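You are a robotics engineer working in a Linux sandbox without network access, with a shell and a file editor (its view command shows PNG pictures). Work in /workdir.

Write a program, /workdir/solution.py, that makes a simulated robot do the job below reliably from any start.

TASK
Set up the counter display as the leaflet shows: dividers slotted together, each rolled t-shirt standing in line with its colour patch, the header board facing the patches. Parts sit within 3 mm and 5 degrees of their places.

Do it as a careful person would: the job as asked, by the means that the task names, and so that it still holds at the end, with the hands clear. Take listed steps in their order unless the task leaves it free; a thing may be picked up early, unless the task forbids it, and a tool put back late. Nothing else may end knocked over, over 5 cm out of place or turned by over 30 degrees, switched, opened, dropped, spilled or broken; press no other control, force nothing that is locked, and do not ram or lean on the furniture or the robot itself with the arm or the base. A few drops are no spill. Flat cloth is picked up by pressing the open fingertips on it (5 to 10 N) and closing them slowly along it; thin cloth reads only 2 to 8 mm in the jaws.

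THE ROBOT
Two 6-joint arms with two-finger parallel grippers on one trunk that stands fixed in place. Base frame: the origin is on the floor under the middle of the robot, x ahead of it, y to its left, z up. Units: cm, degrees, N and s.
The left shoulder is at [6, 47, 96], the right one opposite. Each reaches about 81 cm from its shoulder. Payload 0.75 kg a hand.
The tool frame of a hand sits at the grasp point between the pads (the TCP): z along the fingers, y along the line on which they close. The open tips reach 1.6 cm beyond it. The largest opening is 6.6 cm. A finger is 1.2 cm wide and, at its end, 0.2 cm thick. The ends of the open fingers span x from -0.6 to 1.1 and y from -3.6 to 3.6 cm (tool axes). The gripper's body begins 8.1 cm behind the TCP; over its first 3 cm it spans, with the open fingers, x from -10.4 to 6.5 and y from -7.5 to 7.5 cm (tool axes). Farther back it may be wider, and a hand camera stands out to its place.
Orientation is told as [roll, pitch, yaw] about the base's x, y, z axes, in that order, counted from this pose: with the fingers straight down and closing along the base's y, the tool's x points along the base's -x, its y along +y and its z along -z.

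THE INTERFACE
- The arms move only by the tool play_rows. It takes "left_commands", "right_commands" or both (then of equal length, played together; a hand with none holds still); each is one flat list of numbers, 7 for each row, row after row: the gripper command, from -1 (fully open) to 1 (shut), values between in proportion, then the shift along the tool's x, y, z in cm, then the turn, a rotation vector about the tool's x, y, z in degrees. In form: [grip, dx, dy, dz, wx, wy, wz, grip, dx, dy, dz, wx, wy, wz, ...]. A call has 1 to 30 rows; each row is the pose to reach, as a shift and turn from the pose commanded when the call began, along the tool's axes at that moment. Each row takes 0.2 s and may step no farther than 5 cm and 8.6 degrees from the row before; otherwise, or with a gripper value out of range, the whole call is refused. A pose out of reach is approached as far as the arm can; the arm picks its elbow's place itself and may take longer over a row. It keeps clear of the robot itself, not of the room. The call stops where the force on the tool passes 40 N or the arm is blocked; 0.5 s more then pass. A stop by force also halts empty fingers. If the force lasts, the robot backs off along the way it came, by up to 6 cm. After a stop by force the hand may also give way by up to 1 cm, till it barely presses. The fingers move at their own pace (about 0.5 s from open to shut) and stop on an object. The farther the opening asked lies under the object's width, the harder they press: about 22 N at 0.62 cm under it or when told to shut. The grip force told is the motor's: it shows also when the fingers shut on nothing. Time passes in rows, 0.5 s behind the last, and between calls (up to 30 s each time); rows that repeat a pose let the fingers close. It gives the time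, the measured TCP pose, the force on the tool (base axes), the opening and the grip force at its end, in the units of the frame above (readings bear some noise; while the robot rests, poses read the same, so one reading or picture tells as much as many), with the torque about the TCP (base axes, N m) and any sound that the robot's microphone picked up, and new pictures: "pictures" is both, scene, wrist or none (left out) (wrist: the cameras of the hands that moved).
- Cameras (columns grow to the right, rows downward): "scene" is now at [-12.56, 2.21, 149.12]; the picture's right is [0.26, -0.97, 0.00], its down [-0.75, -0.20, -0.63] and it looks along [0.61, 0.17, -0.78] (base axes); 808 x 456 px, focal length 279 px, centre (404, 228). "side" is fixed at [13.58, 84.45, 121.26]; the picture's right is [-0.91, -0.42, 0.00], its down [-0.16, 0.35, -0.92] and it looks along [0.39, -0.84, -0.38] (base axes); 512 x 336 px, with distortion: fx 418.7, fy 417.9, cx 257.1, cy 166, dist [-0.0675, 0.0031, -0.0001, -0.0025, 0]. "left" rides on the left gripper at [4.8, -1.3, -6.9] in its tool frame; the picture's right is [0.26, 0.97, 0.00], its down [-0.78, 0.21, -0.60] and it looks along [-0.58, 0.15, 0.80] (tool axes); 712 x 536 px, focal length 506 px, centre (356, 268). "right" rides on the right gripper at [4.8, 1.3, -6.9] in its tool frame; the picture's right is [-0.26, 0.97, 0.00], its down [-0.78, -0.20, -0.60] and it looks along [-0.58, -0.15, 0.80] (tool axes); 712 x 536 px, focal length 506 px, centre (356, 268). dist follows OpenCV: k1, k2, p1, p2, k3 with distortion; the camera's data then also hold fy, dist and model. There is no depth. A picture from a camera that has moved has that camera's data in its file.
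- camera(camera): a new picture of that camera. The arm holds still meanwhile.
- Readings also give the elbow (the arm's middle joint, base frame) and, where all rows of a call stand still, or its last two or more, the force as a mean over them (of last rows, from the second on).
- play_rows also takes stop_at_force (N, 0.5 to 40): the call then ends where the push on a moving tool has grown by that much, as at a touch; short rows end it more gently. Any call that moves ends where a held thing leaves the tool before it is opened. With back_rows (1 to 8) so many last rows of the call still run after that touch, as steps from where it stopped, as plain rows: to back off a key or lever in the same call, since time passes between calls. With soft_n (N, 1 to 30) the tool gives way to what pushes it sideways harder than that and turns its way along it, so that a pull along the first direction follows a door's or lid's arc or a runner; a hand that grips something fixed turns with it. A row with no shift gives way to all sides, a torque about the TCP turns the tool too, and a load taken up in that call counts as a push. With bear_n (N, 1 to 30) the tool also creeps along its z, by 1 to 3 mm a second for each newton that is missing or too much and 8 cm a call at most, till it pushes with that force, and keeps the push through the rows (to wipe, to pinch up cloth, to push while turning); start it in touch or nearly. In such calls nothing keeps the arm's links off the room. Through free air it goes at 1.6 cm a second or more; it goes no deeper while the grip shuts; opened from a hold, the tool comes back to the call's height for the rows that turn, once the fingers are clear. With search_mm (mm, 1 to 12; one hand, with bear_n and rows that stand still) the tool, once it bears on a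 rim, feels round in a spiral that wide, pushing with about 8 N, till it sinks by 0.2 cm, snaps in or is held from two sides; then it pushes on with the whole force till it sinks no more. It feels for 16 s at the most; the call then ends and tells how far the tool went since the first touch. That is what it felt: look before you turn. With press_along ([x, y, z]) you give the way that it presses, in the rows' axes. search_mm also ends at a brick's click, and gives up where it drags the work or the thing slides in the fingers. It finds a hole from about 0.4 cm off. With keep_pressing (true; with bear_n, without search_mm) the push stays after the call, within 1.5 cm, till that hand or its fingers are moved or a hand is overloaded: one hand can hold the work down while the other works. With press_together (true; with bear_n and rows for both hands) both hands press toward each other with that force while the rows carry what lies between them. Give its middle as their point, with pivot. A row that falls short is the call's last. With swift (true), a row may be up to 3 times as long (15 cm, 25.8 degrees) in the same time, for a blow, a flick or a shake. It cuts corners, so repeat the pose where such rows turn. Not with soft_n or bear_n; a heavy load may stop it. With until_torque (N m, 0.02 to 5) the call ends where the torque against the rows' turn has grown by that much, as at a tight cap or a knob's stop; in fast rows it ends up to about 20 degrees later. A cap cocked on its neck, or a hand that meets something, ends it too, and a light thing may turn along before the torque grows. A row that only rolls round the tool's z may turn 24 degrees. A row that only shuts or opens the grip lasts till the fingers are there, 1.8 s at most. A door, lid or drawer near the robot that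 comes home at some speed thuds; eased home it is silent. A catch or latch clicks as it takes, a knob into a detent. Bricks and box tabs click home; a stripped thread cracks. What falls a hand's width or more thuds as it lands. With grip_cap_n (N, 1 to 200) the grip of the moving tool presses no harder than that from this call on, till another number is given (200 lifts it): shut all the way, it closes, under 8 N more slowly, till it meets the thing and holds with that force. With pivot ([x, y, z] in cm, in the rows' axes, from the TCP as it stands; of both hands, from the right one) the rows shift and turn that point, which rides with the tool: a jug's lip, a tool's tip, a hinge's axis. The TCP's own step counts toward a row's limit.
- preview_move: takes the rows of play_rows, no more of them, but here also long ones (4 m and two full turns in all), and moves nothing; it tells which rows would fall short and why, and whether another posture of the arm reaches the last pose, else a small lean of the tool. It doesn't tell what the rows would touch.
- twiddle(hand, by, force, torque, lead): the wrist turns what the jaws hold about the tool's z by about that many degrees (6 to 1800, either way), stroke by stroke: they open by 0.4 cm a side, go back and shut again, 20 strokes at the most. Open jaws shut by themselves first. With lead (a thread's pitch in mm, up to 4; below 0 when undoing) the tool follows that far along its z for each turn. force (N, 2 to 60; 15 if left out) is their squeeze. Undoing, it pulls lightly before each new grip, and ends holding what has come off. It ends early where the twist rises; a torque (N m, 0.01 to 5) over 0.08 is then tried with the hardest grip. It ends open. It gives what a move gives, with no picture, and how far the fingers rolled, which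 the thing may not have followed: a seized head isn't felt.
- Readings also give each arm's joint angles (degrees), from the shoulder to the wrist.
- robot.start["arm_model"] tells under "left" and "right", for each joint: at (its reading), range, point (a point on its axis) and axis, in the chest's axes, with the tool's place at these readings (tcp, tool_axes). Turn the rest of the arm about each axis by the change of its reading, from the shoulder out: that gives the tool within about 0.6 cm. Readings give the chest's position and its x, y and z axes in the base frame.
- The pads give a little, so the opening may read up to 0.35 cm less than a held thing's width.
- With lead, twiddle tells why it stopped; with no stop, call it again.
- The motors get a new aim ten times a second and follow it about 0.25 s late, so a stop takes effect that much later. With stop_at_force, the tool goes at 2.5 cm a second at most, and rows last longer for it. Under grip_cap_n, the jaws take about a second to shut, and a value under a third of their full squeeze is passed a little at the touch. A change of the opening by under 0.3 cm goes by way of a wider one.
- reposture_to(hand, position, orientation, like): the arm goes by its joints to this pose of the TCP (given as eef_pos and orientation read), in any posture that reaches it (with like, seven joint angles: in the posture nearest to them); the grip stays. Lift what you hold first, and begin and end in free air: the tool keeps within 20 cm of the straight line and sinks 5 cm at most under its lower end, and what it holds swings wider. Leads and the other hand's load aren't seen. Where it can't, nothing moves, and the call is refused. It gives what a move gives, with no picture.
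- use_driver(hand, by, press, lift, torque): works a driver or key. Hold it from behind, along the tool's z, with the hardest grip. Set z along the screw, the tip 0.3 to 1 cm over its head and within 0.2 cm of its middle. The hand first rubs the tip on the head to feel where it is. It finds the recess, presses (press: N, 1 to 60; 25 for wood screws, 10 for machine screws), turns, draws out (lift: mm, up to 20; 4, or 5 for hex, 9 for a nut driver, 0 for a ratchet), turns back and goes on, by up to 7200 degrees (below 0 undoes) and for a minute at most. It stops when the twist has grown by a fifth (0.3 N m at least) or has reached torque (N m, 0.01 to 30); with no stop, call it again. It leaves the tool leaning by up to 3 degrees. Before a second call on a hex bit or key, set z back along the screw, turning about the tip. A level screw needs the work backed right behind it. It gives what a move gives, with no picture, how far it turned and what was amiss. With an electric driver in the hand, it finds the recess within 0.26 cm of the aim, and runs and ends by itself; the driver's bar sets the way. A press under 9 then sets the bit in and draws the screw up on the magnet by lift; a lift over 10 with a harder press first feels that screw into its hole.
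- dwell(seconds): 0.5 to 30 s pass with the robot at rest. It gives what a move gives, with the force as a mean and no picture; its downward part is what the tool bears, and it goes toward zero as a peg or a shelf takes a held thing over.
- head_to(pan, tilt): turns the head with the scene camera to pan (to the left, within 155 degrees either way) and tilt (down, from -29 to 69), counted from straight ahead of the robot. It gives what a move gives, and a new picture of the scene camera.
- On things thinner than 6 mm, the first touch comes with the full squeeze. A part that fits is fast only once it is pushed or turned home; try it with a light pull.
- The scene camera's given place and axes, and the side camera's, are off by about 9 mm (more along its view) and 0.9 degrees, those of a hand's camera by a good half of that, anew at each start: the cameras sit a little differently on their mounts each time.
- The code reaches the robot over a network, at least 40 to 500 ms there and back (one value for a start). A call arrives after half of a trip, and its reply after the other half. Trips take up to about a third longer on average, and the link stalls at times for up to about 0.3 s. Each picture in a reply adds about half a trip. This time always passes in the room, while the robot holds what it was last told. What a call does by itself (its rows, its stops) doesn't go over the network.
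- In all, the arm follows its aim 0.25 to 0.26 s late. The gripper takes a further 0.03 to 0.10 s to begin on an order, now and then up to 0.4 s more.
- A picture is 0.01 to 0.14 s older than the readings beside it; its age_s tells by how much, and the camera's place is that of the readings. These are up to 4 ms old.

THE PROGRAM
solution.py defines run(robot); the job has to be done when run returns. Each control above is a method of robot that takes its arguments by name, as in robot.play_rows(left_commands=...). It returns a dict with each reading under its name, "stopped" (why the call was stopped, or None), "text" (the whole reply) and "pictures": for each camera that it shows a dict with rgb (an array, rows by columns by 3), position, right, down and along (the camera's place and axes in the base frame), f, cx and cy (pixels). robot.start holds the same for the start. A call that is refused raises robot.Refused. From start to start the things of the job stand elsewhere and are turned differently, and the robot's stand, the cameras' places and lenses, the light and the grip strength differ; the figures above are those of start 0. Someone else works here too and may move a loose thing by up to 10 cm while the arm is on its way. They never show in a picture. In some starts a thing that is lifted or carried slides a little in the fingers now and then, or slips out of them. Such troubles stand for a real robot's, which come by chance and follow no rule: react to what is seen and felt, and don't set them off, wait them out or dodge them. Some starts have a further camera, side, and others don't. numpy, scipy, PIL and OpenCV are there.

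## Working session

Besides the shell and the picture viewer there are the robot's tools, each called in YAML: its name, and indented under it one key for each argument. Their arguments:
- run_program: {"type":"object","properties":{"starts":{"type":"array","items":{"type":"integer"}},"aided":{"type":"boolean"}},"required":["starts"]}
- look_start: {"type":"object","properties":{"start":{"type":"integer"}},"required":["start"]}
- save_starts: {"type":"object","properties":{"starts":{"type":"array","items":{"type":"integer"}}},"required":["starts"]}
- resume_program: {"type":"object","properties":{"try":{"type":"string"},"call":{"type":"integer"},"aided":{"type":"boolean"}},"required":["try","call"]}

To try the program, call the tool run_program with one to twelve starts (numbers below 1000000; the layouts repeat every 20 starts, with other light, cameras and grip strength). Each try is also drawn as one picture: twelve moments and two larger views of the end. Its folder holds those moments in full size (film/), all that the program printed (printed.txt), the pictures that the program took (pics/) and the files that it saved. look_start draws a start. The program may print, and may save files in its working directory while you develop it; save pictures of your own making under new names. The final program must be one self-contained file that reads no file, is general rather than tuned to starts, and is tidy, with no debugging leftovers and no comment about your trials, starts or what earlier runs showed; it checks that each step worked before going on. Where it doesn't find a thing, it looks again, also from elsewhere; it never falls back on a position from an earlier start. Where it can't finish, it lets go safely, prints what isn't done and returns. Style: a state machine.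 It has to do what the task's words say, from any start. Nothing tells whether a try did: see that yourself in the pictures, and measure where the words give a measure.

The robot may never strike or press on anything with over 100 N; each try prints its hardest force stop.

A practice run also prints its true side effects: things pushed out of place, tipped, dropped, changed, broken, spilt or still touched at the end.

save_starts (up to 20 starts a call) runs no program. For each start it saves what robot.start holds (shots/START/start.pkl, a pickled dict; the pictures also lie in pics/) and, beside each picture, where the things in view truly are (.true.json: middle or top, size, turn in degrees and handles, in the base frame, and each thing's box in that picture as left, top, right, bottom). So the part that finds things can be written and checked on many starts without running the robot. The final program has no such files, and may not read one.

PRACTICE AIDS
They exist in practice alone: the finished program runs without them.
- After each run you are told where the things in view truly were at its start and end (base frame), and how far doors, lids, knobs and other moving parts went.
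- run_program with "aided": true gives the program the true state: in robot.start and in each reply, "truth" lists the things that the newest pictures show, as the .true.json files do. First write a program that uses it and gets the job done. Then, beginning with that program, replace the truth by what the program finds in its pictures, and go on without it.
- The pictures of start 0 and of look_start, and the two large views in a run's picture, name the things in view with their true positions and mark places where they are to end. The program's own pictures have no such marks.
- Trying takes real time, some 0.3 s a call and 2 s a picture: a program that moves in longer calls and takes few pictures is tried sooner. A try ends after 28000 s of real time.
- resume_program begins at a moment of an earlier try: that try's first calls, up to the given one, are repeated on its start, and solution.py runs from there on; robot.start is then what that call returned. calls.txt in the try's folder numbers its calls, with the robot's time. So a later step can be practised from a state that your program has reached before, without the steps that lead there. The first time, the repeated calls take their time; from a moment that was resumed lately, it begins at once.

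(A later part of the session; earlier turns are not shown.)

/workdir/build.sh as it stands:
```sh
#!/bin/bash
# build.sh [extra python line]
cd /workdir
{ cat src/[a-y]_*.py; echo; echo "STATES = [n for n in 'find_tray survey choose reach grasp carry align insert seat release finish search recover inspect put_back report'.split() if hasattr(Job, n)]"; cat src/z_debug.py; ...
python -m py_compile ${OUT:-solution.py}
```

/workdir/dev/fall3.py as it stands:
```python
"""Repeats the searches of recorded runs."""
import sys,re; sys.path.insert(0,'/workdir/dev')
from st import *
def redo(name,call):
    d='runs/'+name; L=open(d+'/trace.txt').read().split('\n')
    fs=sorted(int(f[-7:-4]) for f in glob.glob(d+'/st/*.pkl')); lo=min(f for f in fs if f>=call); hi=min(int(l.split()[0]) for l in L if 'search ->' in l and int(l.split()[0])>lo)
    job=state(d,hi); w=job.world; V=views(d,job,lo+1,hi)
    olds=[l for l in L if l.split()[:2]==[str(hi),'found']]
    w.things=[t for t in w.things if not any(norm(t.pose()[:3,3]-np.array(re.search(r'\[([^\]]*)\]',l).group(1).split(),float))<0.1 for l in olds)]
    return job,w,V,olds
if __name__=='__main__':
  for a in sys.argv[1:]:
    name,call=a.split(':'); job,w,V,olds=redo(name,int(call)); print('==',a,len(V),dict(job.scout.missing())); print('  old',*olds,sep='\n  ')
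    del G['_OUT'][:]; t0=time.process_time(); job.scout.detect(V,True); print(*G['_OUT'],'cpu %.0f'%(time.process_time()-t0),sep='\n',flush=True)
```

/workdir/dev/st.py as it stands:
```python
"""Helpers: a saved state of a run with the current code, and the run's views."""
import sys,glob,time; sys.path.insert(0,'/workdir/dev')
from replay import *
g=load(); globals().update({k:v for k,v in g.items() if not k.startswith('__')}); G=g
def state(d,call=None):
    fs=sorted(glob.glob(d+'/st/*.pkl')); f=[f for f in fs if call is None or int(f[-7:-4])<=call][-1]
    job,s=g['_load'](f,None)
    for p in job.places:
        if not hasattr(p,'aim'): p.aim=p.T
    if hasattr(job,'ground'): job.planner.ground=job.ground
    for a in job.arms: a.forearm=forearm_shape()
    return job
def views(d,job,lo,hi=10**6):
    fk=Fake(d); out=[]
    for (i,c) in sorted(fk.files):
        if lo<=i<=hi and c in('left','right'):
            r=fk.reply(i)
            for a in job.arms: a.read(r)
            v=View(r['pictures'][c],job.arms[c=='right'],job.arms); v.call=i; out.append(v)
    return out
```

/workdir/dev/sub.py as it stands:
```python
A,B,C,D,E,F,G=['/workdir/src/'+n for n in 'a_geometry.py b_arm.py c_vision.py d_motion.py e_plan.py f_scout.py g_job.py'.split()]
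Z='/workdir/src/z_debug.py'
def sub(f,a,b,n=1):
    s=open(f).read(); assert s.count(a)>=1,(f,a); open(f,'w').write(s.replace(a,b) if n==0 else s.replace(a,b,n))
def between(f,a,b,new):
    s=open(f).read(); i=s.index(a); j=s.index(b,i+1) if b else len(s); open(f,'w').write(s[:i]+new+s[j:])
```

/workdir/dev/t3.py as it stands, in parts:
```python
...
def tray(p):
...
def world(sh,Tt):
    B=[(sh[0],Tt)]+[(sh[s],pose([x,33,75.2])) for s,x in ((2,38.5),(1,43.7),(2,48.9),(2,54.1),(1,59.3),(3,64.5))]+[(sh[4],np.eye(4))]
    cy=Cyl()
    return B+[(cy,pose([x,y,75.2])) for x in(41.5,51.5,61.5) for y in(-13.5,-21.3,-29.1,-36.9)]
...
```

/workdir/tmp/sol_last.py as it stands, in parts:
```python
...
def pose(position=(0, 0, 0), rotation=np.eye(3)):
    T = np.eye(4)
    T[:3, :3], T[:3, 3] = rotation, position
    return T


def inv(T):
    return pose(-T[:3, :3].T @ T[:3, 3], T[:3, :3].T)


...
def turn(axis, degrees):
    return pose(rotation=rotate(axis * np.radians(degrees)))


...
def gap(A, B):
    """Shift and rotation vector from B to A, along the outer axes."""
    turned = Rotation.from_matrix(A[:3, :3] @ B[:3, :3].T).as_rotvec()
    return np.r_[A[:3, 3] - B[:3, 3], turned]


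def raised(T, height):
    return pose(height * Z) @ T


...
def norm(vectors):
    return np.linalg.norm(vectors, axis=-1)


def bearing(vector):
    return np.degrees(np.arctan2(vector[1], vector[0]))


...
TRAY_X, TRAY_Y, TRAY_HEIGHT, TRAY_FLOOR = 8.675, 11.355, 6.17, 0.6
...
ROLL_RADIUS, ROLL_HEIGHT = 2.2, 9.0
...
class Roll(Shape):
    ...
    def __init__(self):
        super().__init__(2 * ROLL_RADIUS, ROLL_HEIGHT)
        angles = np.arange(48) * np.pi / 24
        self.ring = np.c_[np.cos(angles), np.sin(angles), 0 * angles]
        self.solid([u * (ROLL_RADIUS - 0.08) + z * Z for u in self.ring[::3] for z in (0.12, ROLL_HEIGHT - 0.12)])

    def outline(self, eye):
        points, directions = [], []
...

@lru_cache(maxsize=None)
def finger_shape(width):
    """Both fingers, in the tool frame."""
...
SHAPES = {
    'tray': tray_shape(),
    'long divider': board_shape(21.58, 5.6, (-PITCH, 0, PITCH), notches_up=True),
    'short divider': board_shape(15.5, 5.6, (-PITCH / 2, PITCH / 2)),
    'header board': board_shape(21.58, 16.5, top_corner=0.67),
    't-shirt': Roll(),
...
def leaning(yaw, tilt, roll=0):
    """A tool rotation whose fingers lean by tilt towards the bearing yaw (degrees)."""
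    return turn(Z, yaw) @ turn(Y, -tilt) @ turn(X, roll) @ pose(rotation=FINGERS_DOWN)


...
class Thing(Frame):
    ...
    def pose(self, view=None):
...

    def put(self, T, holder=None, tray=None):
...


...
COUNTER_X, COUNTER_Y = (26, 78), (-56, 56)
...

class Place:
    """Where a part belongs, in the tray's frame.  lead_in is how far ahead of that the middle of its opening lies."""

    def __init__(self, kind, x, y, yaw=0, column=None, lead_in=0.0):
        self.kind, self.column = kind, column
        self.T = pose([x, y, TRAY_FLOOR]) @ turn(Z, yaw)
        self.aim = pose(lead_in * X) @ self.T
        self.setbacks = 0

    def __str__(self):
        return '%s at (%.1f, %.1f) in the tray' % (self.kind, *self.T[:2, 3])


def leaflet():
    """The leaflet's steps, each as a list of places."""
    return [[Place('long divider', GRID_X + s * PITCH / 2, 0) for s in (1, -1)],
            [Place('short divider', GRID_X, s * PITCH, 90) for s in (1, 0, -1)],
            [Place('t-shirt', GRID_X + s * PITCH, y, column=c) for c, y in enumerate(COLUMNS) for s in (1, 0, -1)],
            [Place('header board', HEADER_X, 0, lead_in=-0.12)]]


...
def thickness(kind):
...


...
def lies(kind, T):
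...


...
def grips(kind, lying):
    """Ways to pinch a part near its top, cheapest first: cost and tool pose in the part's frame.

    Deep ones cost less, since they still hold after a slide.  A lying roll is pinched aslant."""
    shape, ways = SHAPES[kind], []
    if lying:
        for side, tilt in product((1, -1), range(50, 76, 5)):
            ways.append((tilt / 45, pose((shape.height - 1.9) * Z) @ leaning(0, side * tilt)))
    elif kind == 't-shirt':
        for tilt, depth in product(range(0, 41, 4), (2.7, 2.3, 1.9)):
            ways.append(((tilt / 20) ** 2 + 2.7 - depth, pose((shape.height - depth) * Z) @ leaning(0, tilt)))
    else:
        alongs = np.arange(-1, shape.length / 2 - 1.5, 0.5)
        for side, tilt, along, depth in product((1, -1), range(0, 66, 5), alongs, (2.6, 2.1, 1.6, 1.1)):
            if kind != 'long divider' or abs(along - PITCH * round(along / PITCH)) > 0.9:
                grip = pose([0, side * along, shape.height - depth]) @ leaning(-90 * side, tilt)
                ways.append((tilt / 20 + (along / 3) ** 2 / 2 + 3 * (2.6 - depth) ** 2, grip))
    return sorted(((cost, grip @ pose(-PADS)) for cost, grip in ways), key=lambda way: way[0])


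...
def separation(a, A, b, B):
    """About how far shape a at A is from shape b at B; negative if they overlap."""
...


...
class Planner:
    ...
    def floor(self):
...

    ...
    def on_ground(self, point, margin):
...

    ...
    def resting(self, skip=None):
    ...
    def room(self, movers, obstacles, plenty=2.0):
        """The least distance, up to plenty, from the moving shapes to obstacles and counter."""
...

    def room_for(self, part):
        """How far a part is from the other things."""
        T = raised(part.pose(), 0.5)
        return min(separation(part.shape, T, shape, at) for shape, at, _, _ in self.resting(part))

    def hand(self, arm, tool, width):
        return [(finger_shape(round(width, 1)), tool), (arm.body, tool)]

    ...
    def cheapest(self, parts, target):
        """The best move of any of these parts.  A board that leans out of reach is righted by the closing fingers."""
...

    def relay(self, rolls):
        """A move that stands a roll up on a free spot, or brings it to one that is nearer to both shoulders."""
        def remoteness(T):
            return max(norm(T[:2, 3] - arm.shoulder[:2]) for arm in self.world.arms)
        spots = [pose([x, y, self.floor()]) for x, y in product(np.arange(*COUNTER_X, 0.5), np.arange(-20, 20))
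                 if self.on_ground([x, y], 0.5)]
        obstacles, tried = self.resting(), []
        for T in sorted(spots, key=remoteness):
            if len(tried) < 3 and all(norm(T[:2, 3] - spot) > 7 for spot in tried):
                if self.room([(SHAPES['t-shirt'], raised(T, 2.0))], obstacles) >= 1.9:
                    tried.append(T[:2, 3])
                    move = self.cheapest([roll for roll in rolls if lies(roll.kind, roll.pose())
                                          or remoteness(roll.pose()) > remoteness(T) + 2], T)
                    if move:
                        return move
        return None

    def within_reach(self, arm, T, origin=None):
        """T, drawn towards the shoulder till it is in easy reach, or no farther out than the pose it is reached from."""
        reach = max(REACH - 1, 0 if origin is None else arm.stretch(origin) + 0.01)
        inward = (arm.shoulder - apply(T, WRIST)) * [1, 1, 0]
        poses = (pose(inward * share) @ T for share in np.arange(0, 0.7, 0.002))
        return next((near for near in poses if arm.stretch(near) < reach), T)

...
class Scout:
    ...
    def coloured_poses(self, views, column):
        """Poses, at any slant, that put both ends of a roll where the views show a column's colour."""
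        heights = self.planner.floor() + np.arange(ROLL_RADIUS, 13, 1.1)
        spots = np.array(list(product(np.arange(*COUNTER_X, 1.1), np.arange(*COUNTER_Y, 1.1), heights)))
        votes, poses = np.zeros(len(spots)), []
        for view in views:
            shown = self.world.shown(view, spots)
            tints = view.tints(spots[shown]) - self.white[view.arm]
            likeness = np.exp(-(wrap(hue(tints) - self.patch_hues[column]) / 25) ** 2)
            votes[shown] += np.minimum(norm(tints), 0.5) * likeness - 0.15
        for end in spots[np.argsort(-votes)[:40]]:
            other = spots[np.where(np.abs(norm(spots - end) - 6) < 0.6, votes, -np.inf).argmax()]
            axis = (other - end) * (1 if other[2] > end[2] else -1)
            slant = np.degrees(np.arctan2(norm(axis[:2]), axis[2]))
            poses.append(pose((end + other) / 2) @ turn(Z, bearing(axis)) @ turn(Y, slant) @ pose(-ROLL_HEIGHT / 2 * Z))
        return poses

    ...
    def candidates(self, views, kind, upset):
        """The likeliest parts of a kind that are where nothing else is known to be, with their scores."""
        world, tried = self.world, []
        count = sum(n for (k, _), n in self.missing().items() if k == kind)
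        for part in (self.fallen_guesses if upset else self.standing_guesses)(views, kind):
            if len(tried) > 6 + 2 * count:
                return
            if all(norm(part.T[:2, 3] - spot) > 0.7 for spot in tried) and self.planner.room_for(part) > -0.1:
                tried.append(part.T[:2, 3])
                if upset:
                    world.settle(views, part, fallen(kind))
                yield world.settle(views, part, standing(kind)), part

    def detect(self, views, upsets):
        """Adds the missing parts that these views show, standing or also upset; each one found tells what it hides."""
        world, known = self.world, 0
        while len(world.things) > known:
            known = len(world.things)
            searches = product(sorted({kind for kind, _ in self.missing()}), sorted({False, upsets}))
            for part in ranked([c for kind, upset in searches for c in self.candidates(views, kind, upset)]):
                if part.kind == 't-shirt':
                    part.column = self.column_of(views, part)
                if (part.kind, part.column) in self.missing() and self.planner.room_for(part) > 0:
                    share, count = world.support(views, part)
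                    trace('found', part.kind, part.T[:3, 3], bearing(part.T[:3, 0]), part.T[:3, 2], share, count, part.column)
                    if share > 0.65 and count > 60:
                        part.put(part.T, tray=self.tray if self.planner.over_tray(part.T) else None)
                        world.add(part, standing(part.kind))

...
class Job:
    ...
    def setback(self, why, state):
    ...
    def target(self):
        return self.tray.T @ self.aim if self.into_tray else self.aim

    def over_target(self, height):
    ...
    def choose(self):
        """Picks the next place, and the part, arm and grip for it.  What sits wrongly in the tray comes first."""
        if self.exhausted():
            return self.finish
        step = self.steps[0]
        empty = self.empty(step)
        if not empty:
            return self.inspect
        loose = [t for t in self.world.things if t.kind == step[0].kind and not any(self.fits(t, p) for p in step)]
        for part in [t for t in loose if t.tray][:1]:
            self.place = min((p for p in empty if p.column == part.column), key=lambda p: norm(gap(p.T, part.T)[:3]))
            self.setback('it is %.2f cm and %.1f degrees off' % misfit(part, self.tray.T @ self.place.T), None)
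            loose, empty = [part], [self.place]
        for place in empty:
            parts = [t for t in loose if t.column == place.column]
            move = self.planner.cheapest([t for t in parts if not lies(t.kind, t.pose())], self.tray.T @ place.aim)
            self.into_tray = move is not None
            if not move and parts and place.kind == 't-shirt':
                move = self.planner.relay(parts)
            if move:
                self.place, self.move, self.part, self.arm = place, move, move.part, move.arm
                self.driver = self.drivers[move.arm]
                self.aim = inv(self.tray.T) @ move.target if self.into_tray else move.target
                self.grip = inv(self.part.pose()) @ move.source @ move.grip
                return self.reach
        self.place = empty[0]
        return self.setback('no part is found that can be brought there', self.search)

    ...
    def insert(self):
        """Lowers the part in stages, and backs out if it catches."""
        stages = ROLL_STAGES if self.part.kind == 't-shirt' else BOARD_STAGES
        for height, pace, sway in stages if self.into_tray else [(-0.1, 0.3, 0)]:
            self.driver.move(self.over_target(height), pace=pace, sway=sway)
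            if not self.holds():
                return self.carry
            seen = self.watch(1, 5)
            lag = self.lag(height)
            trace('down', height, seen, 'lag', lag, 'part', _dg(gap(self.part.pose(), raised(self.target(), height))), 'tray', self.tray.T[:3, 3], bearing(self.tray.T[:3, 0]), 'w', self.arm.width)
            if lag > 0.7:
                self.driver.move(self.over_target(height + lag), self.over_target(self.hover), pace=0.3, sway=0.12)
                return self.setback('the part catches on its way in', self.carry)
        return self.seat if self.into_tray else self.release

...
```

```bash
cd /workdir; python - <<'E'
import sys; sys.path.insert(0,'dev')
from sub import *
sub(A,"for z in (0.12, ROLL_HEIGHT - 0.12)])\n","for z in (0.12, ROLL_HEIGHT - 0.12)])\n        self.skin = np.vstack([self.skin, np.outer(np.arange(1, ROLL_HEIGHT), Z)])\n")
between(E,"    def room_for(self, part):","    def hand(self",'''    def overlap(self, part):
        """How deep a part would be inside other things, as a share of its thickness."""
        T = raised(part.pose(), 0.5)
        return -min(separation(part.shape, T, shape, at) for shape, at, _, _ in self.resting(part)) / thickness(part.kind)

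''')
sub(F,"self.planner.room_for(part) > -0.1","self.planner.overlap(part) < 0.3")
sub(F,"self.planner.room_for(part) > 0:","self.planner.overlap(part) < 0.1:")
between(E,"    if lying:\n","    elif kind == 't-shirt':",'''    if lying:
        for tilt, depth in product(range(-75, 96, 5), (1.9, 3.2, 4.5)):
            ways.append((abs(tilt) / 45 + depth - 1.9, pose((shape.height - depth) * Z) @ leaning(0, tilt)))
''')
sub(E,"Deep ones cost less, since they still hold after a slide.  A lying roll is pinched aslant.","Deep ones cost less, since they still hold after a slide.  A lying roll may be pinched at any slant.")
between(E,"    def relay(self, rolls):","    def within_reach",'''    def free_spots(self, attitude):
        """Up to three poses for a roll on the counter, well apart and as near to both shoulders as they can be."""
        spots = [pose([x, y, self.floor()]) @ attitude
                 for x, y in product(np.arange(*COUNTER_X, 0.5), np.arange(-20, 20)) if self.on_ground([x, y], 0.5)]
        obstacles, free = self.resting(), []
        for T in sorted(spots, key=self.remoteness):
            if len(free) < 3 and all(norm(gap(T, other)[:2]) > 7 for other in free):
                if self.room([(SHAPES['t-shirt'], raised(T, 2.0))], obstacles) >= 1.9:
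                    free.append(T)
        return free

    def remoteness(self, T):
        return max(norm(T[:2, 3] - arm.shoulder[:2]) for arm in self.world.arms)

    def relay(self, rolls):
        """A move that stands a roll up, or brings it nearer to both shoulders, or else lays it down off the tray."""
        for T in self.free_spots(np.eye(4)):
            move = self.cheapest([roll for roll in rolls if roll.tray or lies(roll.kind, roll.pose())
                                  or self.remoteness(roll.pose()) > self.remoteness(T) + 2], T)
            if move:
                return move
        moves = (self.cheapest([roll for roll in rolls if roll.tray], T)
                 for yaw in (60, -60) for T in self.free_spots(raised(slanted(yaw, 90), ROLL_RADIUS)))
        return next(filter(None, moves), None)

''')
sub(E,'''@lru_cache(maxsize=None)
def grips''','''def slanted(yaw, slant):
    """The pose of a roll whose middle is at the origin, and that leans by slant towards the bearing yaw (degrees)."""
    return turn(Z, yaw) @ turn(Y, slant) @ pose(-ROLL_HEIGHT / 2 * Z)


@lru_cache(maxsize=None)
def grips''')
sub(F,"pose((end + other) / 2) @ turn(Z, bearing(axis)) @ turn(Y, slant) @ pose(-ROLL_HEIGHT / 2 * Z))","pose((end + other) / 2) @ slanted(bearing(axis), slant))")
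# header dither
between(E,"class Place:","    def __str__",'''class Place:
    """Where a part belongs, in the tray's frame."""

    def __init__(self, kind, x, y, yaw=0, column=None):
        self.kind, self.column = kind, column
        self.T = pose([x, y, TRAY_FLOOR]) @ turn(Z, yaw)
        self.setbacks = self.catches = 0

    def aim(self):
        """The header's slot is bevelled on its front side only, and so narrow that each try aims a little differently."""
        ahead = (0.14, 0.27, 0.03)[self.catches % 3] if self.kind == 'header board' else 0
        return pose(-ahead * X) @ self.T

''')
sub(E,", lead_in=-0.12","")
sub(G,"self.tray.T @ place.aim)","self.tray.T @ place.aim())")
sub(G,"                self.aim = inv(self.tray.T) @ move.target if self.into_tray else move.target\n","")
sub(G,"        return self.tray.T @ self.aim if self.into_tray else self.aim\n","        return self.tray.T @ self.place.aim() @ self.spin if self.into_tray else self.move.target\n")
sub(G,"                self.grip = inv(self.part.pose())","                self.spin = inv(self.tray.T @ place.aim()) @ move.target\n                self.grip = inv(self.part.pose())")
sub(G,"                return self.setback('the part catches on its way in', self.carry)","                self.place.catches += 1\n                return self.setback('the part catches on its way in', self.carry)")
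E
sed -i "s/        if not hasattr(p,'aim'): p.aim=p.T/        vars(p).pop('aim',None); vars(p).setdefault('catches',0)/" dev/st.py
./build.sh
cat > tmp/d52.py <<'E'
import sys; sys.path.insert(0,'/workdir/dev')
from fall3 import *
np.set_printoptions(precision=2,suppress=True)
name,call=sys.argv[1].split(':')
job,w,V,olds=redo(name,int(call)); sc=job.scout
sc.detect(V,True); print(*G['_OUT'],sep='\n'); del G['_OUT'][:]
for k in range(4):
    t0=time.process_time(); nx=job.choose(); print(nx.__name__,*G['_OUT'],'cpu %.0f'%(time.process_time()-t0),sep='\n'); del G['_OUT'][:]
    if nx.__name__!='reach': break
    m=job.move; print('   source axis',m.source[:3,2],'target axis',m.target[:3,2],'fingers',(m.source@m.grip)[:3,2],(m.target@m.grip)[:3,2])
    m.part.put(job.target(),tray=job.tray if job.into_tray else None)
E
python tmp/d52.py 013_start52:443 > tmp/f1.txt 2>&1 & python tmp/d52.py 013_start45:333 > tmp/f2.txt 2>&1; wait; cat tmp/f1.txt tmp/f2.txt | cut -c1-210
```

```text
  0 found t-shirt [55.59 -5.11 80.60] 23.85 [0.70 0.46 0.55] 0.89 980 3
t-shirt at (5.1, -7.9) in the tray: it is 3.85 cm and 56.6 degrees off
reach
  0 SETBACK t-shirt at (5.1, -7.9) in the tray it is 3.85 cm and 56.6 degrees off
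  0 == plan right t-3 [55.59 -5.11 80.60] -> [44.75 -18.90 77.19] cost 5.81 tilt 95 grip [-1.12 0.00 7.30] yaw [47.78 60.00] str [58.66 52.97] q 61 40 39 46; 47 69 5 58;
cpu 101
   source axis [0.7  0.46 0.55] target axis [0.5  0.87 0.  ] fingers [ 0.25  0.66 -0.71] [ 0.04  0.08 -1.  ]
reach
  0 == plan right t-3 [51.56 -21.74 74.99] -> [56.72 -4.42 75.59] cost 4.10 tilt 28 grip [-0.25 0.00 8.21] yaw [70.00 49.65] str [45.51 56.95] q 31 94 36 40; 53 51 10 48;
cpu 4
   source axis [0. 0. 1.] target axis [-0. -0.  1.] fingers [ 0.16  0.44 -0.88] [ 0.3   0.36 -0.88]
reach
  0 == plan right t-3 [41.55 -21.69 75.01] -> [51.42 -4.39 75.59] cost 2.74 tilt 20 grip [-0.09 0.00 8.24] yaw [-10.00 39.65] str [39.58 55.72] q 21 110 -22 39; 49 57 1 53;
cpu 2
   source axis [0. 0. 1.] target axis [-0. -0.  1.] fingers [ 0.33 -0.06 -0.94] [ 0.26  0.22 -0.94]
reach
  0 == plan right t-3 [49.25 -11.10 77.19] -> [38.50 0.00 74.99] cost 6.11 tilt 55 grip [1.07 0.00 7.49] yaw [60.00 150.00] str [40.51 58.39] q 33 107 68 28; 65 42 -50 89;
cpu 38
   source axis [-0.5  -0.87 -0.  ] target axis [0. 0. 1.] fingers [ 0.16  0.57 -0.81] [ 0.71 -0.41 -0.57]
  0 found t-shirt [59.24 -4.43 81.28] 152.40 [-0.88 0.00 0.47] 0.90 1163 1
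t-shirt at (5.1, 2.6) in the tray: it is 11.23 cm and 62.2 degrees off
reach
  0 SETBACK t-shirt at (5.1, 2.6) in the tray it is 11.23 cm and 62.2 degrees off
  0 == plan right t-1 [59.24 -4.43 81.28] -> [38.50 0.00 75.37] cost 2.42 tilt 15 grip [0.57 0.00 8.08] yaw [12.89 -40.00] str [54.99 57.18] q 52 61 -54 55; 53 50 16 77;
cpu 17
   source axis [-0.88  0.    0.47] target axis [0. 0. 1.] fingers [ 0.75 -0.12 -0.66] [-0.2   0.17 -0.97]
reach
  0 == plan left t-1 [38.50 0.00 75.37] -> [56.52 6.35 75.97] cost 5.77 tilt 28 grip [-0.25 0.00 8.21] yaw [-20.00 -70.21] str [49.91 57.40] q 39 80 -28 44; 54 49 19 57;
cpu 5
   source axis [0. 0. 1.] target axis [-0. -0.  1.] fingers [ 0.44 -0.16 -0.88] [ 0.16 -0.44 -0.88]
reach
  0 == plan right t-1 [61.39 -37.26 75.34] -> [51.22 6.37 75.97] cost 6.50 tilt 36 grip [-0.40 0.00 8.17] yaw [50.00 49.79] str [47.39 57.84] q 36 88 45 38; 58 46 1 40;
cpu 8
   source axis [-0.  0.  1.] target axis [-0. -0.  1.] fingers [ 0.38  0.45 -0.81] [ 0.38  0.45 -0.81]
reach
  0 == plan right t-1 [51.38 -29.41 75.36] -> [45.92 6.39 75.97] cost 4.47 tilt 32 grip [-0.33 0.00 8.19] yaw [70.00 39.79] str [42.30 56.24] q 28 102 45 40; 52 55 -12 42;
cpu 8
   source axis [0. 0. 1.] target axis [-0. -0.  1.] fingers [ 0.18  0.5  -0.85] [ 0.41  0.34 -0.85]
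```

```bash
cd /workdir; mkdir -p bak/v6; cp src/*.py bak/v6/; ./build.sh; tail -3 solution.py; python dev/kin.py 013_start47 2>&1 | tail -6 | cut -c1-220
```

```text
    open(_DIR + '/trace.txt', 'w').write('\n'.join(_OUT) + '\n')
    print('calls', len(_LOG), 'done', sum(any(job.fits(t, p) for t in job.world.things) for p in job.places), 'cpu %.0f' % _tm.process_time())

380 STAND BY right 58 moved
386 == plan left he [64.57 32.93 75.27] -> [59.13 3.97 75.92] cost 10.07 tilt 60 grip [-0.00 4.80 14.71] yaw [-90.32 -90.14] str [59.82 57.74] q 66 29 61 96; 57 46 64 67;
410 STAND BY right 58 moved
runs/013_start47 left 0 moves 20 t 1208 cpu 290 
 min [ -15.  -36.   26.  -28.   31. -120.] at [386. 220. 389. 329. 218.  24.] 
 max [ 66.5  66.1 122.6  64.4 107.6  74.4  13.1   0. ] at [121. 387. 312. 403. 386. 361. 149. 376.]
```

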